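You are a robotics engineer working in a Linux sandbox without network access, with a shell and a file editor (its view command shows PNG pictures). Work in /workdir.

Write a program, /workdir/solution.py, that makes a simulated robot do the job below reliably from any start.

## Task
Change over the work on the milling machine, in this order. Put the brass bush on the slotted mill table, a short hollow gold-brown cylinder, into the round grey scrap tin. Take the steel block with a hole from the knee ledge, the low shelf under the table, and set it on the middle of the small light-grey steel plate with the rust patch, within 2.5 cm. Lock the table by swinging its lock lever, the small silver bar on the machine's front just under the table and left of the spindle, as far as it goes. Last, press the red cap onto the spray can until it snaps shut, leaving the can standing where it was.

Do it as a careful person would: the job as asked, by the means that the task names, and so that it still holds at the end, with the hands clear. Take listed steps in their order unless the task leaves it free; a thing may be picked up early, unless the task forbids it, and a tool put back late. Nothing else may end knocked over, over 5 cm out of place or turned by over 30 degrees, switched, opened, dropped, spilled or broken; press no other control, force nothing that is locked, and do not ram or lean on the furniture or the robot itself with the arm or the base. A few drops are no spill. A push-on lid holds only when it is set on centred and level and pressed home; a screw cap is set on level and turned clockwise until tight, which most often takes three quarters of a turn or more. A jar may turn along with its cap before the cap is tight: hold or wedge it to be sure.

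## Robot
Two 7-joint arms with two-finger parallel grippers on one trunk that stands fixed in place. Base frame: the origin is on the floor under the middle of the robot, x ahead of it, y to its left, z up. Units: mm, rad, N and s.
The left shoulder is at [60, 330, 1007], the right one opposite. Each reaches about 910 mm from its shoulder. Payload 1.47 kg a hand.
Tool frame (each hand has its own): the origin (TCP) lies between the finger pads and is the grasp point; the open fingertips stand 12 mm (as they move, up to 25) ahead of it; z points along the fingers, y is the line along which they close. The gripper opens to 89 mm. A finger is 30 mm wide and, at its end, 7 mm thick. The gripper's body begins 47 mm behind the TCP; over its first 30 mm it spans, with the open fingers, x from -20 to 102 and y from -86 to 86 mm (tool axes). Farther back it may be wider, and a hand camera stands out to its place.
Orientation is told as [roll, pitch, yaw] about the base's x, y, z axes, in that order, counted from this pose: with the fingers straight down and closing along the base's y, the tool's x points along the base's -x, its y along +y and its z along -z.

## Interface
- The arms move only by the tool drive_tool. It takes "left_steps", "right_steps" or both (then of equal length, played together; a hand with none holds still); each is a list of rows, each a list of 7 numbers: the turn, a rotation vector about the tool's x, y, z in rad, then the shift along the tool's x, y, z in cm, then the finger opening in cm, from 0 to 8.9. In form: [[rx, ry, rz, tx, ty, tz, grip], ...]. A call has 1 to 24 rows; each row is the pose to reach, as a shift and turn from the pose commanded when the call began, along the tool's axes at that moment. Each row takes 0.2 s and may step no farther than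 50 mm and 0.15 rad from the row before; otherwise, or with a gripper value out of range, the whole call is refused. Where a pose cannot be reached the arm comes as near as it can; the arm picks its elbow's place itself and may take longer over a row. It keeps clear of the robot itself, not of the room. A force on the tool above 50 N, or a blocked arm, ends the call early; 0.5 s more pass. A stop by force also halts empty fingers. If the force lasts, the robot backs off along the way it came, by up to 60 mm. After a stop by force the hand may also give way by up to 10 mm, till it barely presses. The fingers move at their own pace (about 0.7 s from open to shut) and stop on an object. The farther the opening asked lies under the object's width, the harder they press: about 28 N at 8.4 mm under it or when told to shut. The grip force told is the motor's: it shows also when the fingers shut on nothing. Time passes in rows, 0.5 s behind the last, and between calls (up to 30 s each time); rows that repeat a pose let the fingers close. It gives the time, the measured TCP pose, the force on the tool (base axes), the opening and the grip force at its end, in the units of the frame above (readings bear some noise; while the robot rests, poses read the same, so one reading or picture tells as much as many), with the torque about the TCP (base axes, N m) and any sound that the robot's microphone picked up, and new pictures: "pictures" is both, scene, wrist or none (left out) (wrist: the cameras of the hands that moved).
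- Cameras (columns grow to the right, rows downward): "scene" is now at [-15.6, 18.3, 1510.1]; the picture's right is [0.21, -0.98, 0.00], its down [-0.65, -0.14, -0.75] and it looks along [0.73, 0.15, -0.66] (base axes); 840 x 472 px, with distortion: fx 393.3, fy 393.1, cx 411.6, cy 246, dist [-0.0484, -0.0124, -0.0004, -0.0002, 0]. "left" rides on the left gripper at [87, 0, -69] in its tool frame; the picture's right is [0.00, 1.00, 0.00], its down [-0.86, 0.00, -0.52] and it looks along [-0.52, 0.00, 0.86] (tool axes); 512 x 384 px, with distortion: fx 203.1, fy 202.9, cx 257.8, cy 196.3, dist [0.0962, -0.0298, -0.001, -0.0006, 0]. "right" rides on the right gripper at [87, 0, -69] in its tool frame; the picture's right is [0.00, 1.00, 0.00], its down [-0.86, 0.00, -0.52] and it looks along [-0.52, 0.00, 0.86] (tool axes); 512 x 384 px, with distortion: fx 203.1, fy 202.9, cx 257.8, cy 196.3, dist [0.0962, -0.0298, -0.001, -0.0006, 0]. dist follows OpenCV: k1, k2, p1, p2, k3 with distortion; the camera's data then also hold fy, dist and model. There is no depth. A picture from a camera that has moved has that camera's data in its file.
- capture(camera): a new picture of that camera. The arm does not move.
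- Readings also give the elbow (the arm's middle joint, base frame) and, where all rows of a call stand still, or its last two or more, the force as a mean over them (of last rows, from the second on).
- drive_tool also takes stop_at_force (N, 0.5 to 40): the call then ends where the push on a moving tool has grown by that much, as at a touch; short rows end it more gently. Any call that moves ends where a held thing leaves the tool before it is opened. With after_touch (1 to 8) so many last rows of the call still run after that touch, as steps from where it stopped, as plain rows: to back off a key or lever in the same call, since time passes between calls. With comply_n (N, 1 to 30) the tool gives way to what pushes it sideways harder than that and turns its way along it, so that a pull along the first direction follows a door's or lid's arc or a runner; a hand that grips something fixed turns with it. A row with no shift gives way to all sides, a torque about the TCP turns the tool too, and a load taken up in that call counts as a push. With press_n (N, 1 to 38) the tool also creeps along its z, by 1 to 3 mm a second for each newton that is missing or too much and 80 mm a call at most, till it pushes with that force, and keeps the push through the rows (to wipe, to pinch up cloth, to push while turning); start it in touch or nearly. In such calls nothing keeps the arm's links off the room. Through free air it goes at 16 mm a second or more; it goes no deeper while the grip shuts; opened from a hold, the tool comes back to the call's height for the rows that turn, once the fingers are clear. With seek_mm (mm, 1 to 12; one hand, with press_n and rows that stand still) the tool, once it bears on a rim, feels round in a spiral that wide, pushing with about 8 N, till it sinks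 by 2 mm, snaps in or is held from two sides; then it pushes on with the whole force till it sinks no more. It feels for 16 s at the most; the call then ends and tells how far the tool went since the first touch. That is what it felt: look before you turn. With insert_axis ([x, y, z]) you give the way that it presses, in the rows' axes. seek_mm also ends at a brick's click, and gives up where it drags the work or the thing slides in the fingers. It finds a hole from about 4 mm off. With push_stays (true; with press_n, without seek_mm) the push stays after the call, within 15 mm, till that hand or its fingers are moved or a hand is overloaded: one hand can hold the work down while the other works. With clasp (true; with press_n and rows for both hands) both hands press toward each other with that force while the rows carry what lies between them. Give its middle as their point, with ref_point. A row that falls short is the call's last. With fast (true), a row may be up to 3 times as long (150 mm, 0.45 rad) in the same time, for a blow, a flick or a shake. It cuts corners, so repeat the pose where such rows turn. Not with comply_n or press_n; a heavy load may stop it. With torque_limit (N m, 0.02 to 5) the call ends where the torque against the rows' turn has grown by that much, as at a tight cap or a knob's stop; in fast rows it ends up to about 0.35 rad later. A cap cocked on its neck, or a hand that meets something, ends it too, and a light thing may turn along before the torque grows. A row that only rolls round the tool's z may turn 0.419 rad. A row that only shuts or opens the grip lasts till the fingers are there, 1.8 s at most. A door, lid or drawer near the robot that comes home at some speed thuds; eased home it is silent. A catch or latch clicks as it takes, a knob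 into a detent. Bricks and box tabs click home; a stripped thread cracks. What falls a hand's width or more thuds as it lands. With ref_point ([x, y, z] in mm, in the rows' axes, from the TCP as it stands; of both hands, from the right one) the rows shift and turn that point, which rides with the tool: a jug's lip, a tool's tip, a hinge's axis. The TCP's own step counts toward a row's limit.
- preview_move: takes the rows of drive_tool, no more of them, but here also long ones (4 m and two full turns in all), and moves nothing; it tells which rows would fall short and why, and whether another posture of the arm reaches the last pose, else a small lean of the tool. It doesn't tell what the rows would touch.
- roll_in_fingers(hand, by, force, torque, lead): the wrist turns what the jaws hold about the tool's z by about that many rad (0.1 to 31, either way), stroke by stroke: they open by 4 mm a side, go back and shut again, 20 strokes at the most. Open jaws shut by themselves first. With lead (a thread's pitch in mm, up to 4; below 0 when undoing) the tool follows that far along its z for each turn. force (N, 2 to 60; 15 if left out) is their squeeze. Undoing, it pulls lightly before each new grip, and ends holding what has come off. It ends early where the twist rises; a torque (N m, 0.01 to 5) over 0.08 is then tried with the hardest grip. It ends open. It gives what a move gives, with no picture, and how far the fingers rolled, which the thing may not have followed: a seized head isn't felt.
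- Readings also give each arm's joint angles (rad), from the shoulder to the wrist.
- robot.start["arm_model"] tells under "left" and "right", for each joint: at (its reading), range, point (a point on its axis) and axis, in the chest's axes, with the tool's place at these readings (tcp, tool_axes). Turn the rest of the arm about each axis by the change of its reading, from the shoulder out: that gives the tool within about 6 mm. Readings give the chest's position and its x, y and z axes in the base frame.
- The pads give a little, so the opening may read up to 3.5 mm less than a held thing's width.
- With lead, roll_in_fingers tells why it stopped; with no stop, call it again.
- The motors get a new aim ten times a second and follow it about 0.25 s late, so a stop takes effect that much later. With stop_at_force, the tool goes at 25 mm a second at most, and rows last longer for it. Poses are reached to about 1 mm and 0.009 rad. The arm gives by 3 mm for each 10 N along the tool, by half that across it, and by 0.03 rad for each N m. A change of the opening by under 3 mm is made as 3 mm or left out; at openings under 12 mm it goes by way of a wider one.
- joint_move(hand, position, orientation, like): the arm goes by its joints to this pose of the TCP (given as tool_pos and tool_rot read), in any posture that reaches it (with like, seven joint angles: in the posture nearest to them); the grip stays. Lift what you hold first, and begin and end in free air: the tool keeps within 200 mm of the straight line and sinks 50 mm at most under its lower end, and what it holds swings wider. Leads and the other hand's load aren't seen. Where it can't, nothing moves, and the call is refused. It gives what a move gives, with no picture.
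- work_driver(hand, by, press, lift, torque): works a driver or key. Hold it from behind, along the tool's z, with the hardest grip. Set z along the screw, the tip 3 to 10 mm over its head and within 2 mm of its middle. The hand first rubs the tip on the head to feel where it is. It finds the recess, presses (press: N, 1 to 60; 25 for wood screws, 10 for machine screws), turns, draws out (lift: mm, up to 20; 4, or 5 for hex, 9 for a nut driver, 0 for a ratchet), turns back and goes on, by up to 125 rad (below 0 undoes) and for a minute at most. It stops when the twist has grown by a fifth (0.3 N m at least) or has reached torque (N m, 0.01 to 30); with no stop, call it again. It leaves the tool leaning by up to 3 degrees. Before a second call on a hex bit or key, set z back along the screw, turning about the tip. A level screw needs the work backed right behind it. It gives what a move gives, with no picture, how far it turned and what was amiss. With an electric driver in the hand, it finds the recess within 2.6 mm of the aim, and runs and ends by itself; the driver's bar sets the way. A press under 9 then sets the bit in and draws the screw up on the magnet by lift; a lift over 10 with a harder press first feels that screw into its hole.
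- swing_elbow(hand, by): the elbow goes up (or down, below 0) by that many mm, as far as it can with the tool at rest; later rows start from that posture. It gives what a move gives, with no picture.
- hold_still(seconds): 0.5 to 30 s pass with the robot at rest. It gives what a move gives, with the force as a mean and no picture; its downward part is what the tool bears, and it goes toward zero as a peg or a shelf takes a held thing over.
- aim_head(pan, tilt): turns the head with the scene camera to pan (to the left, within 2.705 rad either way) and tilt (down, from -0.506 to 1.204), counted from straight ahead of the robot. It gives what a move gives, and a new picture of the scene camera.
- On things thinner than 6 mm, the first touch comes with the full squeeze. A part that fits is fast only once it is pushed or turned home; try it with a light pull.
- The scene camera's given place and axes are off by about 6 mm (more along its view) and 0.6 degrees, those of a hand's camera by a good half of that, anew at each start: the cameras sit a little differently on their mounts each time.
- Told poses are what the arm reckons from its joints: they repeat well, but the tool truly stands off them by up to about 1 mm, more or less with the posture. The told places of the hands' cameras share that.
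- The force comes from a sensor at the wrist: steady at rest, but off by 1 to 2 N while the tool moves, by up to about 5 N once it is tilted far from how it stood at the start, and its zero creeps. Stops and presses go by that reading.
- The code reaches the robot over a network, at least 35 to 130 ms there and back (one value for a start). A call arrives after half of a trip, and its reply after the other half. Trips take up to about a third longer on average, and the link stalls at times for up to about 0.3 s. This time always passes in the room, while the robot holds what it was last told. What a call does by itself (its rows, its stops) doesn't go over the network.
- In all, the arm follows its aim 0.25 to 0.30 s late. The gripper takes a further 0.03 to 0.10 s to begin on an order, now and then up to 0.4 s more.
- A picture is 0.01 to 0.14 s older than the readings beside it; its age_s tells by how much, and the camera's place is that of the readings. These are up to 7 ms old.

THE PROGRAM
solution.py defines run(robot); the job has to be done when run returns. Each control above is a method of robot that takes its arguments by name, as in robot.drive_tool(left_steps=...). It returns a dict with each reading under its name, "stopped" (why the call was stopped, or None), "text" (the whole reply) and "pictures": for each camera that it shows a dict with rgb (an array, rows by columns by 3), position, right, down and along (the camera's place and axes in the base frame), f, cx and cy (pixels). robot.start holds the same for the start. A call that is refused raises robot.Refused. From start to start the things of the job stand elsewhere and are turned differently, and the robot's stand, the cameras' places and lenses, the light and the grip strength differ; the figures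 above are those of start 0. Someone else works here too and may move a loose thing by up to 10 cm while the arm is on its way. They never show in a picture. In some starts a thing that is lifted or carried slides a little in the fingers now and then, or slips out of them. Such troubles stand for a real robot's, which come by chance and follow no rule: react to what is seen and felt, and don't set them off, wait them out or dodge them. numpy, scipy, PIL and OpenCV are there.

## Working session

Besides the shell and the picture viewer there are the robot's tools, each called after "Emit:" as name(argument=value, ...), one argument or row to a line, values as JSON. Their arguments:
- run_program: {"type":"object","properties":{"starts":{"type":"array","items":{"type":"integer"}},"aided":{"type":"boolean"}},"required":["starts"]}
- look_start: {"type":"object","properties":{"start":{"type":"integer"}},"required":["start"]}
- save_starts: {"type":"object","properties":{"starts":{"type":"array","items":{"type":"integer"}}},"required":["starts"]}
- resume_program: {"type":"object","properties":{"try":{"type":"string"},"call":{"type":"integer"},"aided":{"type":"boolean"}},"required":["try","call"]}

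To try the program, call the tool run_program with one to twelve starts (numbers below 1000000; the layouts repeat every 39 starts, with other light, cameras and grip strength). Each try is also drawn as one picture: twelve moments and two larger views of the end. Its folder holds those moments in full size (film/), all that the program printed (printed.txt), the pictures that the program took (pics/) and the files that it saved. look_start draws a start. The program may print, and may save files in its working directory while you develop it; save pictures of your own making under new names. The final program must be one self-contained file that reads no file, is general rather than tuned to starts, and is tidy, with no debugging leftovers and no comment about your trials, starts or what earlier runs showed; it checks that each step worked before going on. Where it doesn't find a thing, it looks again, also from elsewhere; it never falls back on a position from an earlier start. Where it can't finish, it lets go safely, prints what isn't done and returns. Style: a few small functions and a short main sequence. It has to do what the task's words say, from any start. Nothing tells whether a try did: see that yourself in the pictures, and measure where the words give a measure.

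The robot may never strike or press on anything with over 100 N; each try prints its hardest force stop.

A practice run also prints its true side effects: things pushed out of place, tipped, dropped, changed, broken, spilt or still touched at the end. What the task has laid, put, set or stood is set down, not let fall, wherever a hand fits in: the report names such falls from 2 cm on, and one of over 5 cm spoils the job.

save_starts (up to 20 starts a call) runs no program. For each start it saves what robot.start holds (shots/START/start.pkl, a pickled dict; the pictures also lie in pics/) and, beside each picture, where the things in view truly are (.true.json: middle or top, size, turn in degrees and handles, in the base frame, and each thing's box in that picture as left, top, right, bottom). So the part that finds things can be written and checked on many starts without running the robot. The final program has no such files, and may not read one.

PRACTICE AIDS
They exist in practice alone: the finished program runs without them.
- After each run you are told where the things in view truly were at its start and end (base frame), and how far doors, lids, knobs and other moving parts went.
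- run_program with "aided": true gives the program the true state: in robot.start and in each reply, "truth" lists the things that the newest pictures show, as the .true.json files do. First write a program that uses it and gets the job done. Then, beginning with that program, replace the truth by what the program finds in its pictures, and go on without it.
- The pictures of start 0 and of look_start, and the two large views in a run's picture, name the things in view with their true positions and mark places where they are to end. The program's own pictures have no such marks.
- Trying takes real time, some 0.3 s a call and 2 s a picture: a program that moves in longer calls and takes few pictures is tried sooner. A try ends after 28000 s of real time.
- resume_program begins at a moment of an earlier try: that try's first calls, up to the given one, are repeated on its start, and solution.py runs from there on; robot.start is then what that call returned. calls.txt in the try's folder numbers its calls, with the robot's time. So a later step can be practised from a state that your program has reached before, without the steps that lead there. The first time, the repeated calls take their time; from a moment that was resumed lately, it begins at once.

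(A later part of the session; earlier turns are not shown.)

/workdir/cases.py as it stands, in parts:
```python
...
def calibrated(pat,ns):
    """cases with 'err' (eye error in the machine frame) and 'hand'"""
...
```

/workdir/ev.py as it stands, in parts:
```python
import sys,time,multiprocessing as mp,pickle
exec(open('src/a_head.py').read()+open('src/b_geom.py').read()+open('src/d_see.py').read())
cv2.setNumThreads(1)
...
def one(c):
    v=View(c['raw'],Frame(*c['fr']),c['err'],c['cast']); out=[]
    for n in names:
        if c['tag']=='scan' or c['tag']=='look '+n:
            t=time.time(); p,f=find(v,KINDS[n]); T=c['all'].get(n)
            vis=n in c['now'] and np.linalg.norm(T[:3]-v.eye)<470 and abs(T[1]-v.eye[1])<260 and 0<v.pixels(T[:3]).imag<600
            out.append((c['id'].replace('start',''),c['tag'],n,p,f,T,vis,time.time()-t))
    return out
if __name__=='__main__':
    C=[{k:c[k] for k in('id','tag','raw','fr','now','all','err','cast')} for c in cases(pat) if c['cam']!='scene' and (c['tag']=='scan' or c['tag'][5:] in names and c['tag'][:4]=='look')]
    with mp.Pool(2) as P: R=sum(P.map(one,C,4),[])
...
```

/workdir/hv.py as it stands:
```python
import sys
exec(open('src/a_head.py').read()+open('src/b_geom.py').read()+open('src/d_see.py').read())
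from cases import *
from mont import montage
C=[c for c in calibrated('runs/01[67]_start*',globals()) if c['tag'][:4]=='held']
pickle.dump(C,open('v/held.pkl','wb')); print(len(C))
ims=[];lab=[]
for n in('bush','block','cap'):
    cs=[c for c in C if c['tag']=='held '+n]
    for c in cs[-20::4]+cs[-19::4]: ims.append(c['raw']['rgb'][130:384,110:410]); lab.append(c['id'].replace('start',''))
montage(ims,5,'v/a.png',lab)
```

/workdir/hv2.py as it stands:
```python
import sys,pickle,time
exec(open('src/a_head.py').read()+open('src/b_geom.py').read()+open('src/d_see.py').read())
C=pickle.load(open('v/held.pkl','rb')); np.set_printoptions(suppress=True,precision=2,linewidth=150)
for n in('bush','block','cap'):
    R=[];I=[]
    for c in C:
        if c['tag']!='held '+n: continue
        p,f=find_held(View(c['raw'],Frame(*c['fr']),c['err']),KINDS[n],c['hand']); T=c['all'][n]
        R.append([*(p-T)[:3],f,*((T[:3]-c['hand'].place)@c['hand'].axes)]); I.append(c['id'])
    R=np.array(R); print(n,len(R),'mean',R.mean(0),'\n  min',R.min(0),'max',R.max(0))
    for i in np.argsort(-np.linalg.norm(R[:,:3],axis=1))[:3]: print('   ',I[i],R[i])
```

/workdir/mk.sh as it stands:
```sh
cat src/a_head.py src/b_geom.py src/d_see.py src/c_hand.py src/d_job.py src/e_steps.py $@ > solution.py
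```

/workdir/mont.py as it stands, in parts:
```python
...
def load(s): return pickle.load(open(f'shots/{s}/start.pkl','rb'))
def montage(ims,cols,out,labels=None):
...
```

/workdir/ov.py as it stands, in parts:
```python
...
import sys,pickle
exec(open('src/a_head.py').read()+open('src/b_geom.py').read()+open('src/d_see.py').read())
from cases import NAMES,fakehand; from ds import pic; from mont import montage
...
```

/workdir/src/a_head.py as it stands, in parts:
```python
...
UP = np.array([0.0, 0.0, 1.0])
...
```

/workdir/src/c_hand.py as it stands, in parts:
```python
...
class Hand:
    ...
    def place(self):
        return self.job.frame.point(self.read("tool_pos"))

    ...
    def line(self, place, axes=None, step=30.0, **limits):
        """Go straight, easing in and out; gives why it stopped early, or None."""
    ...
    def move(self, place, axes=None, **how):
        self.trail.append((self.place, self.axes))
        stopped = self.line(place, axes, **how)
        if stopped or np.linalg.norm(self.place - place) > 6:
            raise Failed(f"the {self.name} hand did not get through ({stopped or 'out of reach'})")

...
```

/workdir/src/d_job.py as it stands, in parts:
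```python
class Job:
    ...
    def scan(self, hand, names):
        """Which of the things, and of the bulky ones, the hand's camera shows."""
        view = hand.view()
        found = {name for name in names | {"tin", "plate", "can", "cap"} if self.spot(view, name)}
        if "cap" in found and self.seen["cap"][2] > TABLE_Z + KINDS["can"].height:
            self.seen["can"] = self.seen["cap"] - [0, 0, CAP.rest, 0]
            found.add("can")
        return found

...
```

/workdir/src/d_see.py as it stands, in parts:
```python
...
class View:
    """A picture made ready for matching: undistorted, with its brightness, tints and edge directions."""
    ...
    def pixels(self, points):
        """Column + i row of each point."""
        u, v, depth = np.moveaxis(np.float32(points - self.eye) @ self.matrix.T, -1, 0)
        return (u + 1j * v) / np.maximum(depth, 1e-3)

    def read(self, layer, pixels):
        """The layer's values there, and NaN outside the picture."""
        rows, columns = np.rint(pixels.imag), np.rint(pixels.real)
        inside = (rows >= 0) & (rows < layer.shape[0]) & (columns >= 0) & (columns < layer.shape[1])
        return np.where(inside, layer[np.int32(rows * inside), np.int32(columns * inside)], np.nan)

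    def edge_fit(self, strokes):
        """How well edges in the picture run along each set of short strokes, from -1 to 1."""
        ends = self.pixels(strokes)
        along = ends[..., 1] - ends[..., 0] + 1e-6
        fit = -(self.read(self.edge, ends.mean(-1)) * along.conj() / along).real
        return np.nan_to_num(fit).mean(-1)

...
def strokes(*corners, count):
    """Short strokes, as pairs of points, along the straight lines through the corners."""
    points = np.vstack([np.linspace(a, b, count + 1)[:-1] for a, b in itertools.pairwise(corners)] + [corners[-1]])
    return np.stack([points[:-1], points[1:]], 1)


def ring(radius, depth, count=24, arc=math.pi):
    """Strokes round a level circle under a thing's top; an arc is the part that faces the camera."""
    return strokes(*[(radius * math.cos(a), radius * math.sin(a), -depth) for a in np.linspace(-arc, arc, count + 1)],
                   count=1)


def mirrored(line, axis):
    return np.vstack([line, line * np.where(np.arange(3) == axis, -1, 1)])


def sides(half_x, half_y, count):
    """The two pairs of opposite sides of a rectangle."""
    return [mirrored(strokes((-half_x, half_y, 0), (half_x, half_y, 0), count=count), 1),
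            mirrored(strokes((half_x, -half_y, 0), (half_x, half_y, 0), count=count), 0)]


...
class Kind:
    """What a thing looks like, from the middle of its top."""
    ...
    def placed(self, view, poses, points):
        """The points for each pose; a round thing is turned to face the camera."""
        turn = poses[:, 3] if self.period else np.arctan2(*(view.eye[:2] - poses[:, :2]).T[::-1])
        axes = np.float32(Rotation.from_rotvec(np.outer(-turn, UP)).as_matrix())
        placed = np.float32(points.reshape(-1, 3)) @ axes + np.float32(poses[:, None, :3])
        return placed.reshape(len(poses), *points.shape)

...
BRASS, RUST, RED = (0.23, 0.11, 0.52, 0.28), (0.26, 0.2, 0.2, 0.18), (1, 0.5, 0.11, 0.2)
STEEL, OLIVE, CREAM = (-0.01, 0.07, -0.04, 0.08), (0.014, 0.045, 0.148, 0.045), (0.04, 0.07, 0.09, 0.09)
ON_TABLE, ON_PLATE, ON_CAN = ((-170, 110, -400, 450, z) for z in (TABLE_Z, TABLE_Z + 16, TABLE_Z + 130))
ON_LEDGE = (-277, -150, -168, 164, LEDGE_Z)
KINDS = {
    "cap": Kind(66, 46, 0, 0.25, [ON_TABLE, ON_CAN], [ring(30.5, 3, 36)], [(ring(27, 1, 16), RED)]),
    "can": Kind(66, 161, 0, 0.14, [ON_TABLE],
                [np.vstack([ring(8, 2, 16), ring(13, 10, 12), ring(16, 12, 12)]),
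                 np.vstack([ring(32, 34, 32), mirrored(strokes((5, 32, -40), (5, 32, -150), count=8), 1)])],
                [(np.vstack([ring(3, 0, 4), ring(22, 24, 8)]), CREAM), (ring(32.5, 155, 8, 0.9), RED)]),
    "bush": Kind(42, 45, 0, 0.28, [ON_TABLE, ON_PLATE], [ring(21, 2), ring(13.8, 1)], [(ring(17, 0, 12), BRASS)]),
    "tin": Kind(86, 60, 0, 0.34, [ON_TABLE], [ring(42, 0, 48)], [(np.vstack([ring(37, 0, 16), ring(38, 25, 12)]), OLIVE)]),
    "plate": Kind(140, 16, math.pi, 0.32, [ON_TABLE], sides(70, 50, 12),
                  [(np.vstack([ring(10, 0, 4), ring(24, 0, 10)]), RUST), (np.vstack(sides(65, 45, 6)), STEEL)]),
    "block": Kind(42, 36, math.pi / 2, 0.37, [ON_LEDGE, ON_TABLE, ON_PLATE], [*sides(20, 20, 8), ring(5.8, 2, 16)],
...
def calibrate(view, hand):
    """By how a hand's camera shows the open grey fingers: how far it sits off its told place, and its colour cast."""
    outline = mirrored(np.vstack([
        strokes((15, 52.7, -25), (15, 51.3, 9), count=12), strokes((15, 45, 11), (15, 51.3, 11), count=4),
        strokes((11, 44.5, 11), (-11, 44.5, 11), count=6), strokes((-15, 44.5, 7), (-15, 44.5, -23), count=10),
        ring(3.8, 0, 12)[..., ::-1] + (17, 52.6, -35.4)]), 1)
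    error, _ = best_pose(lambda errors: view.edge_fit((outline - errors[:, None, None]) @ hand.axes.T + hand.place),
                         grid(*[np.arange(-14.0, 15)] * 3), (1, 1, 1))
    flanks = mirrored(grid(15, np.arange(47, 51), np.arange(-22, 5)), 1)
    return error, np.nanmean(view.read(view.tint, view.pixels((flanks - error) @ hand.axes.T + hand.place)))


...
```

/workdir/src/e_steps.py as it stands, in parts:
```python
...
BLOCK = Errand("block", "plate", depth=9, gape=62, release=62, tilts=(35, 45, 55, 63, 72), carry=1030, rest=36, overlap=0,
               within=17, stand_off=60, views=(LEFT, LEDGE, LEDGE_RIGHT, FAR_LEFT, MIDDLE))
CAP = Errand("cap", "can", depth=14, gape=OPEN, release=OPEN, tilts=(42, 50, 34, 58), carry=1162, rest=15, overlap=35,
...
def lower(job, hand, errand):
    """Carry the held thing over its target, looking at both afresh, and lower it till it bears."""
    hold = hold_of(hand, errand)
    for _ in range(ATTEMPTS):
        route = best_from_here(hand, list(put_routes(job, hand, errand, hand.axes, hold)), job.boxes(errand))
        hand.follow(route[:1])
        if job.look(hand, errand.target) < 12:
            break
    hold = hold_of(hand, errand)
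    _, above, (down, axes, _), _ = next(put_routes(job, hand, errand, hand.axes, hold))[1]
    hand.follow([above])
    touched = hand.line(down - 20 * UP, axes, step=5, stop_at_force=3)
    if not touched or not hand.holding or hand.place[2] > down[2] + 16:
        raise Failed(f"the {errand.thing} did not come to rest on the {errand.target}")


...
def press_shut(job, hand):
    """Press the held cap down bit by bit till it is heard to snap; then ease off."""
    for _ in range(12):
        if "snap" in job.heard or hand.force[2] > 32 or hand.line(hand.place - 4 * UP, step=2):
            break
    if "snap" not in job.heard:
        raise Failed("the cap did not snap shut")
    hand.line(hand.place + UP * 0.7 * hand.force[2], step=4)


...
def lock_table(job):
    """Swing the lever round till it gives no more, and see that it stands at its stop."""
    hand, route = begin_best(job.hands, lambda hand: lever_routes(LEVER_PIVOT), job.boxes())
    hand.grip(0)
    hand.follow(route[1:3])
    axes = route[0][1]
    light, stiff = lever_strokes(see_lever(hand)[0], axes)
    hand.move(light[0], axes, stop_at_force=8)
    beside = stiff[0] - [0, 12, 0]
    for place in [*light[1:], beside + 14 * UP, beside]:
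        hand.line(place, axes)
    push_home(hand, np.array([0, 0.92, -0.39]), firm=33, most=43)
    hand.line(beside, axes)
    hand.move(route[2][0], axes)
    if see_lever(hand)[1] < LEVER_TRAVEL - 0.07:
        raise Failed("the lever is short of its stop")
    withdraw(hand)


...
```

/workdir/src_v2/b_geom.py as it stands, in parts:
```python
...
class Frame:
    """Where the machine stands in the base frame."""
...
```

View /workdir/v/a.png

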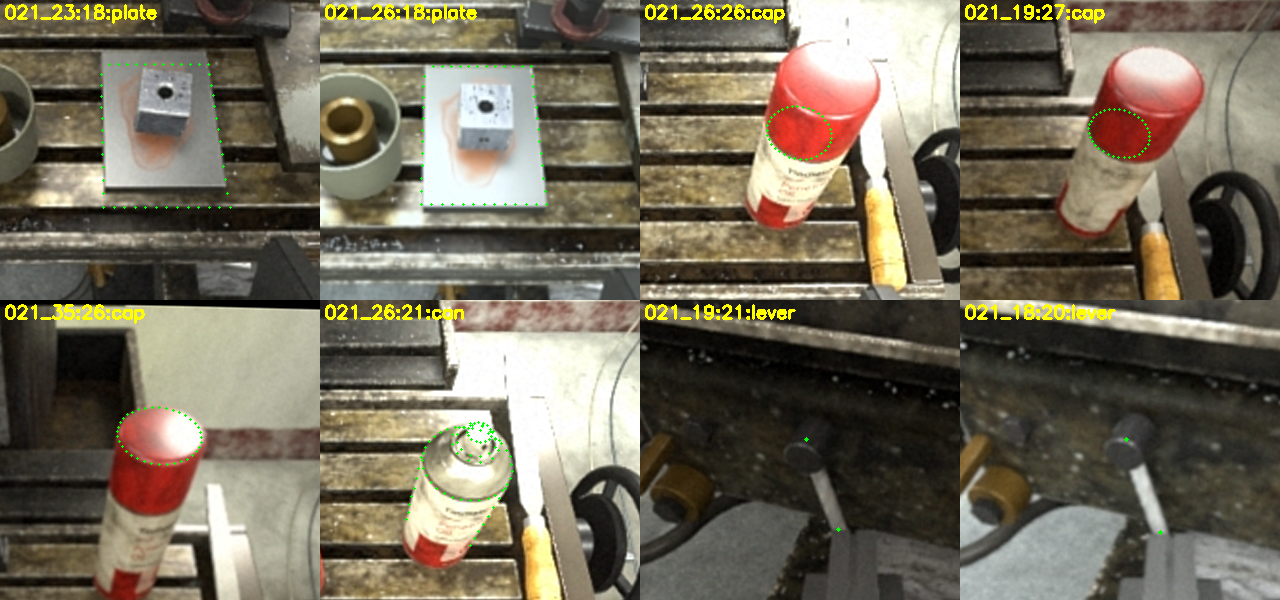

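```bash
cd /workdir && python - <<'E'
def sub(path,old,new,count=1):
    s=open(path).read(); assert old in s,(path,old[:60]); open(path,'w').write(s.replace(old,new,count))
D='src/d_see.py'; S='src/e_steps.py'
s=open(D).read(); i=s.index('KINDS = {'); j=s.index('    "bush": Kind')
s=s[:i]+'''KINDS = {
    "cap": Kind(66, 46, 0, 0.25, [ON_TABLE, ON_CAN],
                [np.vstack([ring(29.8, 2, 32), ring(33, 46, 14, 1.3), flanks(33, 10, 44, 4)])],
                [(np.vstack([ring(27, 1, 8), ring(32, 15, 6, 1.2), ring(32, 38, 6, 1.2)]), RED)]),
    "can": Kind(66, 161, 0, 0.14, [ON_TABLE],
                [np.vstack([ring(8, 2, 10), ring(13, 10, 8), ring(16, 12, 8), ring(32, 34, 32), flanks(32, 40, 150, 8)])],
                [(np.vstack([ring(3, 0, 4), ring(22, 24, 8)]), CREAM), (ring(32.5, 155, 8, 0.9), RED)]),
'''+s[j:]
open(D,'w').write(s)
sub(D,'def sides(half_x','''def flanks(radius, top, bottom, count):
    """Strokes down both sides of an upright cylinder, between two depths."""
    return mirrored(strokes((4, radius, -top), (4, radius, -bottom), count=count), 1)


def sides(half_x''')
sub(D,'flanks = mirrored(grid','grey = mirrored(grid'); sub(D,'view.pixels((flanks - error)','view.pixels((grey - error)')
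sub(D,'(np.vstack([ring(10, 0, 4), ring(24, 0, 10)]), RUST)','(np.vstack([ring(12, 0, 3), ring(24, 0, 12) * [1.5, 1, 1]]), RUST)')
sub(S,'within=17, stand_off=60','within=17, stand_off=135')
sub(S,'    hand.move(route[2][0], axes)\n','    hand.move(route[2][0] - 20 * UP, axes)\n')
s=open('ev.py').read().replace("if c['cam']!='scene' and","if c['cam']!='scene' and c['tag']!='find_work' and"); open('ev.py','w').write(s)
s=open('hv.py').read().replace("runs/01[67]_start*","runs/0[12][0167]_start*"); open('hv.py','w').write(s)
s=open('hv2.py').read().replace("c['err'])","c['err'],c['cast'])").replace("for n in('bush','block','cap')","for n in sys.argv[1:]"); open('hv2.py','w').write(s)
E
export OMP_NUM_THREADS=1; python hv.py; python hv2.py cap; time python ev.py 'runs/0[12][017]_start*' plate,cap,can
```

```text
197
cap 58 mean [ 0.27 -0.03 -5.99  0.29 11.67 -0.08 -1.41] 
  min [ -3.75  -2.89 -14.16   0.25   9.21  -1.67  -3.41] max [ 5.08  4.    0.88  0.32 13.7   1.82  1.52]
    017_start7:23 [ -2.37  -2.89 -14.16   0.29  12.39  -0.16  -1.22]
    021_start19:24 [  1.63   1.37 -12.78   0.3   11.05  -0.56  -1.91]
    010_start2:21 [ -2.34   0.96 -10.59   0.3   12.28   1.53  -3.09]
scan      plate  n=79 t=1.9 fit [0.42 0.55] [(0.16, '020_21:14'), (0.35, '021_26:18')] | err mean [1.1 0.5 0.  0. ] max [4.8 3.7 0.  0.9]
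      false [(0.21, '017_14:3', ''), (0.2, '017_14:21', ''), (0.2, '017_10:25', '')] misses [(0.1, '017_7:12')]
look plateplate  n=38 t=1.9 fit [0.22 0.32] [(0.19, '017_12:17'), (0.2, '017_15:20')] | err mean [ 0.1 -0.8  0.  -0. ] max [3.5 3.4 0.  1.3]
      false [(0.24, '010_20:13', 'MISS'), (0.16, '017_14:17', 'MISS')] misses [(0.24, '010_20:13'), (0.16, '017_14:17')]
scan      cap    n=57 t=0.0 fit [0.36 0.44] [(0.31, '021_35:26'), (0.31, '021_36:26')] | err mean [0.7 0.1 0.8 0. ] max [4.8 5.4 1.  0. ]
      false [(0.05, '021_19:12', ''), (0.04, '021_35:6', ''), (0.04, '021_35:18', '')] misses []
look cap  cap    n=34 t=0.1 fit [0.27 0.33] [(0.23, '010_2:24'), (0.23, '010_4:24')] | err mean [ 1.5 -1.1  0.7  0. ] max [4.  3.8 1.  0. ]
      false [(0.25, '010_3:24', 'MISS')] misses [(0.25, '010_3:24')]
scan      can    n=43 t=0.2 fit [0.23 0.28] [(0.18, '017_7:21'), (0.18, '017_7:3')] | err mean [ 0.6  0.2 -0.2  0. ] max [4.1 4.4 1.  0. ]
      false [(0.13, '021_18:26', 'MISS'), (0.11, '021_32:6', ''), (0.11, '021_26:27', 'MISS')] misses [(0.09, '020_17:26'), (0.1, '020_20:26'), (0.07, '020_21:27'), (0.13, '021_18:26'), (0.08, '021_19:27'), (0.09, '021_19:28'), (0.06, '021_22:26'), (0.06, '021_22:27')]
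look can  can    n=23 t=0.2 fit [0.29 0.37] [(0.24, '021_26:24'), (0.28, '010_1:22')] | err mean [ 0.1  0.1 -0.1  0. ] max [3.8 2.7 1.  0. ]
real	3m51.125s
user	7m28.140s
sys	0m0.882s
```

```bash
cd /workdir && cat > cp.py <<'E'
import sys,pickle
exec(open('src/a_head.py').read()+open('src/b_geom.py').read()+open('src/d_see.py').read())
from cases import *
np.set_printoptions(suppress=True,precision=2,linewidth=170)
k=KINDS['cap']; rs=np.arange(26,35.1,.75); acc={}
for c in calibrated('runs/02[01]_start*',globals()):
    if 'cap' not in c['now'] or not(c['tag'] in('held cap','look cap') or c['tag']=='scan' and c['hand'].place[1]<-100): continue
    v=View(c['raw'],Frame(*c['fr']),c['err'],c['cast']); T=c['now']['cap'][None]
    for nm,fn in (('top2',lambda r:ring(r,2,32)),('top5',lambda r:ring(r,5,32)),('bot',lambda r:ring(r,46,14,1.3)),('flank',lambda r:flanks(r,10,44,4))):
        acc.setdefault((c['tag'],nm),[]).append([v.edge_fit(k.placed(v,T,fn(r)))[0] for r in rs])
print(rs)
for key in sorted(acc): print(key,len(acc[key]),np.mean(acc[key],0))
E
export OMP_NUM_THREADS=1; python cp.py
```

```text
[26.   26.75 27.5  28.25 29.   29.75 30.5  31.25 32.   32.75 33.5  34.25 35.  ]
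('held cap', 'bot') 22 [-0.01 -0.    0.01  0.02  0.05  0.05  0.07  0.09  0.1   0.09  0.11  0.16  0.17]
('held cap', 'flank') 22 [-0.01 -0.01 -0.04 -0.07 -0.09 -0.13 -0.19 -0.2  -0.24 -0.28 -0.29 -0.3  -0.29]
('held cap', 'top2') 22 [0.22 0.28 0.33 0.33 0.35 0.33 0.27 0.23 0.16 0.12 0.08 0.08 0.08]
('held cap', 'top5') 22 [0.17 0.22 0.27 0.33 0.33 0.35 0.34 0.29 0.24 0.17 0.12 0.09 0.08]
('look cap', 'bot') 11 [0.14 0.19 0.21 0.22 0.23 0.23 0.25 0.27 0.34 0.37 0.39 0.38 0.37]
('look cap', 'flank') 11 [-0.06 -0.05 -0.02  0.04  0.05  0.07  0.07  0.06  0.07  0.05  0.03  0.04  0.05]
('look cap', 'top2') 11 [0.19 0.21 0.23 0.28 0.3  0.31 0.39 0.44 0.4  0.33 0.23 0.11 0.04]
('look cap', 'top5') 11 [0.18 0.2  0.21 0.26 0.29 0.28 0.34 0.42 0.44 0.41 0.32 0.19 0.07]
('scan', 'bot') 37 [0.15 0.15 0.18 0.22 0.28 0.34 0.39 0.44 0.48 0.5  0.48 0.43 0.36]
('scan', 'flank') 37 [0.17 0.18 0.21 0.26 0.3  0.34 0.36 0.38 0.36 0.31 0.24 0.15 0.07]
('scan', 'top2') 37 [0.19 0.23 0.27 0.3  0.33 0.39 0.43 0.45 0.43 0.37 0.31 0.25 0.19]
('scan', 'top5') 37 [0.17 0.18 0.21 0.24 0.3  0.36 0.4  0.42 0.4  0.37 0.33 0.28 0.22]
```

```bash
cd /workdir && python - <<'E'
def sub(path,old,new,count=1):
    s=open(path).read(); assert old in s,(path,old[:60]); open(path,'w').write(s.replace(old,new,count))
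D='src/d_see.py'; S='src/e_steps.py'; J='src/d_job.py'
sub(D,'''Kind(66, 46, 0, 0.25, [ON_TABLE, ON_CAN],
                [np.vstack([ring(29.8, 2, 32), ring(33, 46, 14, 1.3), flanks(33, 10, 44, 4)])],''','''Kind(66, 46, 0, 0.18, [ON_TABLE, ON_CAN], [np.vstack([ring(30.7, 3, 32), ring(33, 46, 12, 1.3)])],''')
s=open(D).read(); i=s.index('def flanks'); j=s.index('def sides'); s=s[:i]+s[j:]; open(D,'w').write(s)
sub(D,'ring(32, 34, 32), flanks(32, 40, 150, 8)])],','ring(32, 34, 32),\n                            mirrored(strokes((4, 32, -40), (4, 32, -150), count=8), 1)])],')
sub(J,'''"""Which of the things, and of the bulky ones, the hand's camera shows."""''','''"""Which of the things, and of the bulky ones not seen so far, the hand's camera shows."""''')
sub(J,'names | {"tin", "plate", "can", "cap"} if','names | {"tin", "plate", "can", "cap"} - set(self.seen) if')
sub(S,'hand.line(down - 20 * UP, axes','hand.line(down - 30 * UP, axes')
E
sh mk.sh dev/log.py; export OMP_NUM_THREADS=1; python hv2.py cap; python plan.py '[22,7,23,19]'
```

```text
cap 58 mean [ 0.11 -0.2  -7.11  0.39 11.67 -0.08 -1.41] 
  min [ -3.25  -2.97 -18.01   0.35   9.21  -1.67  -3.41] max [ 5.36  2.9  -1.02  0.43 13.7   1.82  1.52]
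    017_start12:23 [  3.94  -0.15 -18.01   0.39  10.92  -1.49  -1.92]
    021_start19:24 [  4.78   0.74 -11.25   0.4   11.05  -0.56  -1.91]
    016_start11:21 [  1.58  -0.56 -12.05   0.37  12.8   -1.4    0.12]
22 (625,30) blk -184,143,-28: <l 0><r inf>bush l 15; <l 40><r inf>block l 72; <l inf><r 2>cap r 50; All done. |  11s
7 (569,-527) blk -239,139,8: <l inf><r 2>bush r 15; <l 4><r 6>block l 45; <l inf><r 6>cap r 50; All done. |  16s
23 (825,30) blk -246,137,6: <l 2><r inf>bush l 15; <l 4><r 17>block l 45; <l inf><r 3>cap r 50; All done. |  11s
19 (675,80) blk -189,144,-33: <l 0><r inf>bush l 15; <l 31><r 26>block r 72; <l 4><r 2>cap r 50; All done. |  12s
```

Emit:
run_program(
  starts=[5,10,13,15,7,14],
  aided=true,
)

```text
start 5: the program ran to its end; ended at 248 s after 148 calls; force stops 0; side effects: none; picture: runs/022_start5/film.png
truly, at the start (base frame, mm): blind bush middle [715.0, 176.0, 978.0], turned -90.0 degrees; scrap tin middle [759.0, 377.0, 970.0], turned 163.0 degrees; half-chamfered steel block middle [586.0, 174.0, 747.0], turned -38.0 degrees; steel plate middle [715.0, 176.0, 948.0], turned -90.0 degrees; table lock lever middle [620.0, 165.0, 815.0], turned to 0.0 degrees (shut 0.0, open 70.0); penetrating oil can middle [665.0, -257.0, 1021.0], turned -63.0 degrees; quill lock lever middle [743.0, -98.0, 1332.0], turned to 0.0 degrees (shut 0.0, open 80.0); quill middle [775.0, 30.0, 1292.0], slid to -0.0 (shut 0.0, open 60.0); spindle middle [775.0, 30.0, 1168.0], turned to 0.0 degrees (shut 0.0, open 360.0); lid middle [655.0, -130.0, 963.0], turned -90.0 degrees
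truly, at the end (base frame, mm): blind bush middle [758.0, 375.0, 974.0], turned -73.0 degrees; scrap tin middle [759.0, 376.0, 970.0], turned 163.0 degrees; half-chamfered steel block middle [718.0, 174.0, 974.0], turned -13.0 degrees; steel plate middle [715.0, 176.0, 948.0], turned -90.0 degrees; table lock lever middle [620.0, 172.0, 806.0], turned to 70.0 degrees (shut 0.0, open 70.0); penetrating oil can middle [663.0, -258.0, 1021.0], turned -62.0 degrees; raw steel block middle [335.0, -840.0, 922.0], turned -98.0 degrees; green tray middle [100.0, -920.0, 914.0], turned -89.0 degrees; raw steel block middle [335.0, -920.0, 922.0], turned -95.0 degrees; raw steel block middle [423.0, -840.0, 922.0], turned -89.0 degrees; plug gauge middle [-76.0, -849.0, 908.0], turned -75.0 degrees; red tray middle [380.0, -920.0, 914.0], turned -91.0 degrees; raw steel block middle [423.0, -920.0, 922.0], turned -86.0 degrees
truly, parts that move: table lock lever turns from 0 (shut) to 70 (open) degrees: 0 at the start, 0 to 70 on the way, 70 at the end; quill lock lever turns from 0 (shut) to 80 (open) degrees: 0 at the start, 0 to 0 on the way, 0 at the end; quill slides from 0 (shut) to 60 (open) mm: -0 at the start, -0 to -0 on the way, -0 at the end; spindle turns from 0 (shut) to 360 (open) degrees: 0 at the start, 0 to 0 on the way, 0 at the end; saddle lock lever turns from 0 (shut) to 70 (open) degrees: 0 at the start, 0 to 0 on the way, 0 at the end; mill table slides from -60 (shut) to 60 (open) mm: 0 at the start, 0 to 0 on the way, 0 at the end; right table handwheel turns from 0 (shut) to 360 (open) degrees: 0 at the start, 0 to 0 on the way, 0 at the end; left table handwheel turns from 0 (shut) to 360 (open) degrees: 0 at the start, 0 to 0 on the way, 0 at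 the end
All done.

start 10: the program ran to its end; ended at 260 s after 159 calls; force stops 0; side effects: none; picture: runs/022_start10/film.png
truly, at the start (base frame, mm): blind bush middle [602.0, 206.0, 978.0], turned -90.0 degrees; scrap tin middle [587.0, 401.0, 970.0], turned -173.0 degrees; half-chamfered steel block middle [492.0, 165.0, 746.0], turned -76.0 degrees; steel plate middle [602.0, 206.0, 948.0], turned -90.0 degrees; table lock lever middle [570.0, 165.0, 815.0], turned to 0.0 degrees (shut 0.0, open 70.0); penetrating oil can middle [713.0, -165.0, 1021.0], turned 113.0 degrees; mains switch middle [558.0, -25.0, 1422.0], turned to 90.0 degrees (shut 0.0, open 90.0); quill lock lever middle [693.0, -98.0, 1332.0], turned to 0.0 degrees (shut 0.0, open 80.0); lid middle [605.0, -130.0, 963.0], turned -90.0 degrees; quill middle [725.0, 30.0, 1292.0], slid to -0.0 (shut 0.0, open 60.0); spindle middle [725.0, 30.0, 1168.0], turned to 0.0 degrees (shut 0.0, open 360.0)
truly, at the end (base frame, mm): blind bush middle [588.0, 403.0, 974.0], turned -69.0 degrees; scrap tin middle [587.0, 402.0, 970.0], turned -173.0 degrees; half-chamfered steel block middle [603.0, 206.0, 974.0], turned -103.0 degrees; steel plate middle [602.0, 206.0, 948.0], turned -90.0 degrees; table lock lever middle [570.0, 172.0, 806.0], turned to 70.0 degrees (shut 0.0, open 70.0); penetrating oil can middle [708.0, -167.0, 1021.0], turned 113.0 degrees; green tray middle [50.0, -920.0, 914.0], turned -89.0 degrees
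truly, parts that move: table lock lever turns from 0 (shut) to 70 (open) degrees: 0 at the start, 0 to 70 on the way, 70 at the end; mains switch turns from 0 (shut) to 90 (open) degrees: 90 at the start, 90 to 90 on the way, 90 at the end; quill lock lever turns from 0 (shut) to 80 (open) degrees: 0 at the start, 0 to 0 on the way, 0 at the end; quill slides from 0 (shut) to 60 (open) mm: -0 at the start, -0 to -0 on the way, -0 at the end; spindle turns from 0 (shut) to 360 (open) degrees: 0 at the start, 0 to 0 on the way, 0 at the end; saddle lock lever turns from 0 (shut) to 70 (open) degrees: 0 at the start, 0 to 0 on the way, 0 at the end; mill table slides from -60 (shut) to 60 (open) mm: 0 at the start, 0 to 0 on the way, 0 at the end; right table handwheel turns from 0 (shut) to 360 (open) degrees: 0 at the start, 0 to 0 on the way, 0 at the end
scrap_bush: the left hand did not get through (stopped in row 3 (left hand): the held thing left the tool; the commanded pose is now the measured one)
All done.

start 13: the program ran to its end; ended at 232 s after 139 calls; force stops 0; side effects: none; picture: runs/022_start13/film.png
truly, at the start (base frame, mm): blind bush middle [665.0, 242.0, 978.0], turned -90.0 degrees; scrap tin middle [643.0, 384.0, 970.0], turned 30.0 degrees; half-chamfered steel block middle [492.0, 165.0, 746.0], turned -76.0 degrees; steel plate middle [665.0, 242.0, 948.0], turned -90.0 degrees; table lock lever middle [570.0, 165.0, 815.0], turned to 0.0 degrees (shut 0.0, open 70.0); penetrating oil can middle [694.0, -276.0, 1021.0], turned -155.0 degrees; lid middle [605.0, -130.0, 963.0], turned -90.0 degrees; quill middle [725.0, 30.0, 1292.0], slid to -0.0 (shut 0.0, open 60.0); spindle middle [725.0, 30.0,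 1168.0], turned to 0.0 degrees (shut 0.0, open 360.0)
truly, at the end (base frame, mm): blind bush middle [643.0, 383.0, 974.0], turned -70.0 degrees; scrap tin middle [643.0, 384.0, 970.0], turned 29.0 degrees; half-chamfered steel block middle [665.0, 243.0, 974.0], turned -98.0 degrees; steel plate middle [665.0, 242.0, 948.0], turned -90.0 degrees; table lock lever middle [570.0, 172.0, 806.0], turned to 70.0 degrees (shut 0.0, open 70.0); penetrating oil can middle [693.0, -275.0, 1021.0], turned -156.0 degrees; green tray middle [50.0, -920.0, 914.0], turned -89.0 degrees; red tray middle [330.0, -920.0, 914.0], turned -91.0 degrees
truly, parts that move: table lock lever turns from 0 (shut) to 70 (open) degrees: 0 at the start, 0 to 70 on the way, 70 at the end; quill slides from 0 (shut) to 60 (open) mm: -0 at the start, -0 to -0 on the way, -0 at the end; spindle turns from 0 (shut) to 360 (open) degrees: 0 at the start, 0 to 0 on the way, 0 at the end; left table handwheel turns from 0 (shut) to 360 (open) degrees: 0 at the start, 0 to 0 on the way, 0 at the end; saddle lock lever turns from 0 (shut) to 70 (open) degrees: 0 at the start, 0 to 0 on the way, 0 at the end; mill table slides from -60 (shut) to 60 (open) mm: 0 at the start, 0 to 0 on the way, 0 at the end; right table handwheel turns from 0 (shut) to 360 (open) degrees: 0 at the start, 0 to 0 on the way, 0 at the end; saddle slides from -20 (shut) to 40 (open) mm: 0 at the start, 0 to 0 on the way, 0 at the end
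All done.

start 15: the program ran to its end; ended at 265 s after 153 calls; force stops 0; side effects: none; picture: runs/022_start15/film.png
truly, at the start (base frame, mm): blind bush middle [665.0, 230.0, 978.0], turned -90.0 degrees; scrap tin middle [682.0, 366.0, 970.0], turned -140.0 degrees; half-chamfered steel block middle [524.0, 175.0, 746.0], turned -75.0 degrees; steel plate middle [665.0, 230.0, 948.0], turned -90.0 degrees; table lock lever middle [570.0, 165.0, 815.0], turned to 0.0 degrees (shut 0.0, open 70.0); penetrating oil can middle [643.0, -238.0, 1021.0], turned 80.0 degrees; mains switch middle [558.0, -25.0, 1422.0], turned to 90.0 degrees (shut 0.0, open 90.0); speed dial middle [558.0, -25.0, 1475.0], turned to 0.0 degrees (shut -50.0, open 50.0); quill lock lever middle [693.0, -98.0, 1332.0], turned to 0.0 degrees (shut 0.0, open 80.0); lid middle [605.0, -130.0, 963.0], turned -90.0 degrees; spindle middle [725.0, 30.0, 1168.0], turned to 0.0 degrees (shut 0.0, open 360.0); quill middle [725.0, 30.0, 1292.0], slid to -0.0 (shut 0.0, open 60.0)
truly, at the end (base frame, mm): blind bush middle [682.0, 363.0, 974.0], turned -76.0 degrees; scrap tin middle [682.0, 365.0, 970.0], turned -139.0 degrees; half-chamfered steel block middle [664.0, 228.0, 974.0], turned -48.0 degrees; steel plate middle [665.0, 230.0, 948.0], turned -90.0 degrees; table lock lever middle [570.0, 172.0, 806.0], turned to 70.0 degrees (shut 0.0, open 70.0); penetrating oil can middle [643.0, -239.0, 1021.0], turned 80.0 degrees; green tray middle [50.0, -920.0, 914.0], turned -89.0 degrees
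truly, parts that move: table lock lever turns from 0 (shut) to 70 (open) degrees: 0 at the start, 0 to 70 on the way, 70 at the end; mains switch turns from 0 (shut) to 90 (open) degrees: 90 at the start, 90 to 90 on the way, 90 at the end; speed dial turns from -50 (shut) to 50 (open) degrees: 0 at the start, 0 to 0 on the way, 0 at the end; quill lock lever turns from 0 (shut) to 80 (open) degrees: 0 at the start, 0 to 0 on the way, 0 at the end; spindle turns from 0 (shut) to 360 (open) degrees: 0 at the start, 0 to 0 on the way, 0 at the end; quill slides from 0 (shut) to 60 (open) mm: -0 at the start, -0 to -0 on the way, -0 at the end; saddle lock lever turns from 0 (shut) to 70 (open) degrees: 0 at the start, 0 to 0 on the way, 0 at the end; mill table slides from -60 (shut) to 60 (open) mm: 0 at the start, 0 to 0 on the way, 0 at the end
All done.

start 7: the program ran to its end; ended at 283 s after 167 calls; force stops 0; side effects: none; picture: runs/022_start7/film.png
truly, at the start (base frame, mm): blind bush middle [608.0, -311.0, 978.0], turned -135.0 degrees; scrap tin middle [733.0, -246.0, 970.0], turned -157.0 degrees; half-chamfered steel block middle [498.0, -260.0, 746.0], turned 143.0 degrees; steel plate middle [608.0, -311.0, 948.0], turned -135.0 degrees; table lock lever middle [555.0, -322.0, 815.0], turned to 0.0 degrees (shut 0.0, open 70.0); penetrating oil can middle [367.0, -755.0, 1021.0], turned 83.0 degrees; mains switch middle [413.0, -448.0, 1422.0], turned to 90.0 degrees (shut 0.0, open 90.0); speed dial middle [413.0, -448.0, 1475.0], turned to 0.0 degrees (shut -50.0, open 50.0); quill middle [569.0, -527.0, 1292.0], slid to -0.0 (shut 0.0, open 60.0); spindle middle [569.0, -527.0, 1168.0], turned to 0.0 degrees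 (shut 0.0, open 360.0); lid middle [371.0, -555.0, 963.0], turned -135.0 degrees; feed lever middle [205.0, -696.0, 1587.0], turned to -0.0 degrees (shut 0.0, open 66.0)
truly, at the end (base frame, mm): blind bush middle [734.0, -245.0, 974.0], turned -130.0 degrees; scrap tin middle [733.0, -246.0, 970.0], turned -157.0 degrees; half-chamfered steel block middle [607.0, -310.0, 974.0], turned 131.0 degrees; steel plate middle [608.0, -311.0, 948.0], turned -135.0 degrees; table lock lever middle [560.0, -317.0, 806.0], turned to 70.0 degrees (shut 0.0, open 70.0); penetrating oil can middle [365.0, -753.0, 1021.0], turned 83.0 degrees; flat file middle [287.0, -818.0, 947.0], turned -139.0 degrees; right table handwheel middle [172.0, -858.0, 858.0], turned to 0.0 degrees (shut 0.0, open 360.0)
truly, parts that move: table lock lever turns from 0 (shut) to 70 (open) degrees: 0 at the start, 0 to 70 on the way, 70 at the end; mains switch turns from 0 (shut) to 90 (open) degrees: 90 at the start, 90 to 90 on the way, 90 at the end; speed dial turns from -50 (shut) to 50 (open) degrees: 0 at the start, 0 to 0 on the way, 0 at the end; quill slides from 0 (shut) to 60 (open) mm: -0 at the start, -0 to -0 on the way, -0 at the end; spindle turns from 0 (shut) to 360 (open) degrees: 0 at the start, 0 to 0 on the way, 0 at the end; feed lever turns from 0 (shut) to 66 (open) degrees: -0 at the start, -0 to -0 on the way, -0 at the end; saddle lock lever turns from 0 (shut) to 70 (open) degrees: 0 at the start, 0 to 0 on the way, 0 at the end; mill table slides from -60 (shut) to 60 (open) mm: 0 at the start, 0 to 0 on the way, 0 at the end
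All done.

start 14: the program ran to its end; ended at 280 s after 167 calls; force stops 0; side effects: none; picture: runs/022_start14/film.png
truly, at the start (base frame, mm): blind bush middle [665.0, 233.0, 978.0], turned -90.0 degrees; scrap tin middle [708.0, 398.0, 970.0], turned 101.0 degrees; half-chamfered steel block middle [542.0, 173.0, 747.0], turned 33.0 degrees; steel plate middle [665.0, 233.0, 948.0], turned -90.0 degrees; table lock lever middle [570.0, 165.0, 815.0], turned to 0.0 degrees (shut 0.0, open 70.0); penetrating oil can middle [633.0, -223.0, 1021.0], turned 125.0 degrees; lid middle [605.0, -130.0, 963.0], turned -90.0 degrees; quill lock lever middle [693.0, -98.0, 1332.0], turned to 0.0 degrees (shut 0.0, open 80.0); spindle middle [725.0, 30.0, 1168.0], turned to 0.0 degrees (shut 0.0, open 360.0); quill middle [725.0, 30.0, 1292.0], slid to -0.0 (shut 0.0, open 60.0)
truly, at the end (base frame, mm): blind bush middle [710.0, 401.0, 974.0], turned -75.0 degrees; scrap tin middle [708.0, 399.0, 970.0], turned 101.0 degrees; half-chamfered steel block middle [663.0, 234.0, 974.0], turned 43.0 degrees; steel plate middle [665.0, 233.0, 948.0], turned -90.0 degrees; table lock lever middle [570.0, 172.0, 806.0], turned to 70.0 degrees (shut 0.0, open 70.0); penetrating oil can middle [632.0, -222.0, 1021.0], turned 125.0 degrees; green tray middle [50.0, -920.0, 914.0], turned -89.0 degrees; plug gauge middle [-126.0, -849.0, 908.0], turned -75.0 degrees
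truly, parts that move: table lock lever turns from 0 (shut) to 70 (open) degrees: 0 at the start, 0 to 70 on the way, 70 at the end; quill lock lever turns from 0 (shut) to 80 (open) degrees: 0 at the start, 0 to 0 on the way, 0 at the end; spindle turns from 0 (shut) to 360 (open) degrees: 0 at the start, 0 to 0 on the way, 0 at the end; quill slides from 0 (shut) to 60 (open) mm: -0 at the start, -0 to -0 on the way, -0 at the end; saddle lock lever turns from 0 (shut) to 70 (open) degrees: 0 at the start, 0 to 0 on the way, 0 at the end; mill table slides from -60 (shut) to 60 (open) mm: 0 at the start, 0 to 0 on the way, 0 at the end; right table handwheel turns from 0 (shut) to 360 (open) degrees: 0 at the start, 0 to 0 on the way, 0 at the end; left table handwheel turns from 0 (shut) to 360 (open) degrees: 0 at the start, 0 to 0 on the way, 0 at the end
All done.
```

```bash
cd /workdir && export OMP_NUM_THREADS=1; python chk.py 'runs/022_*' | grep -v '^scan  \(bush\|tin\)'; cat > hv3.py <<'E'
import sys,pickle,time
exec(open('src/a_head.py').read()+open('src/b_geom.py').read()+open('src/d_see.py').read())
from mont import montage
C=[c for c in pickle.load(open('v/held.pkl','rb')) if c['tag']=='held cap'][-30:]; np.set_printoptions(suppress=True,precision=1,linewidth=150)
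k=KINDS['cap']; ims=[]
for c in C[::4]:
    v=View(c['raw'],Frame(*c['fr']),c['err'],c['cast']); P=c['raw']; lens=np.array([[P["f"],0,P["cx"]],[0,P["fy"],P["cy"]],[0,0,1]])
    im=cv2.remap(P['rgb'],*cv2.initUndistortRectifyMap(lens,np.array(P['dist']),None,np.diag([2,2,1])@lens,(1024,768),5),cv2.INTER_CUBIC)
    T=c['all']['cap'][None]
    for pts,col in((ring(31.2,3,48),(0,255,0)),(ring(33,46,48),(0,200,255))):
        for s in v.pixels(k.placed(v,T,pts))[0,:,0]: cv2.circle(im,(int(s.real),int(s.imag)),1,col,-1)
    ims.append(im[370:750,350:690])
montage(ims,4,'v/a.png',[c['id'] for c in C[::4]])
E
python hv3.py
```

```text
held  block n=12 low [(0.58, '022_5:16'), (0.64, '022_10:17')] maxerr [2.9 2.1 2.2] false []
held  bush  n=12 low [(0.58, '022_13:8'), (0.62, '022_14:11')] maxerr [2.8 2.7 2. ] false []
held  cap   n=12 low [(0.34, '022_13:25'), (0.36, '022_5:24')] maxerr [ 3.3  2.3 11.6] false []
lever lever n=12 low [(0.91, '022_10:22'), (0.91, '022_13:20')] maxerr [1.3 2.2 1.9] false []
look  block n=6 low [(0.51, '022_5:15'), (0.54, '022_14:15')] maxerr [1.5 2.1 3. ] false []
look  bush  n=9 low [(0.63, '022_5:7'), (0.75, '022_14:7')] maxerr [1.1 2.6 0. ] false []
look  can   n=6 low [(0.33, '022_13:24'), (0.38, '022_15:24')] maxerr [1.3 2.6 1. ] false []
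look  cap   n=6 low [(0.37, '022_10:24'), (0.39, '022_14:23')] maxerr [2.3 3.3 1. ] false []
look  plate n=6 low [(0.6, '022_5:17'), (0.62, '022_10:18')] maxerr [0.6 3.5 0. ] false []
look  tin   n=6 low [(0.33, '022_5:10'), (0.35, '022_7:9')] maxerr [1.4 3.  0. ] false []
scan  block n=12 low [(0.56, '022_5:19'), (0.6, '022_5:14')] maxerr [1.7 3.6 3. ] false [(0.23, '022_10:14'), (0.21, '022_13:12')]
scan  can   n=12 low [(0.22, '022_13:5'), (0.23, '022_13:21')] maxerr [1.7 3.3 1. ] false [(0.11, '022_5:27'), (0.11, '022_15:26')]
scan  cap   n=18 low [(0.38, '022_13:26'), (0.39, '022_7:26')] maxerr [3.3 4.  1. ] false []
scan  plate n=18 low [(0.36, '022_7:18'), (0.37, '022_13:18')] maxerr [2.1 2.9 0. ] false [(0.18, '022_15:5'), (0.16, '022_14:5')]
frame err max [3.4  3.63 0.23]
```

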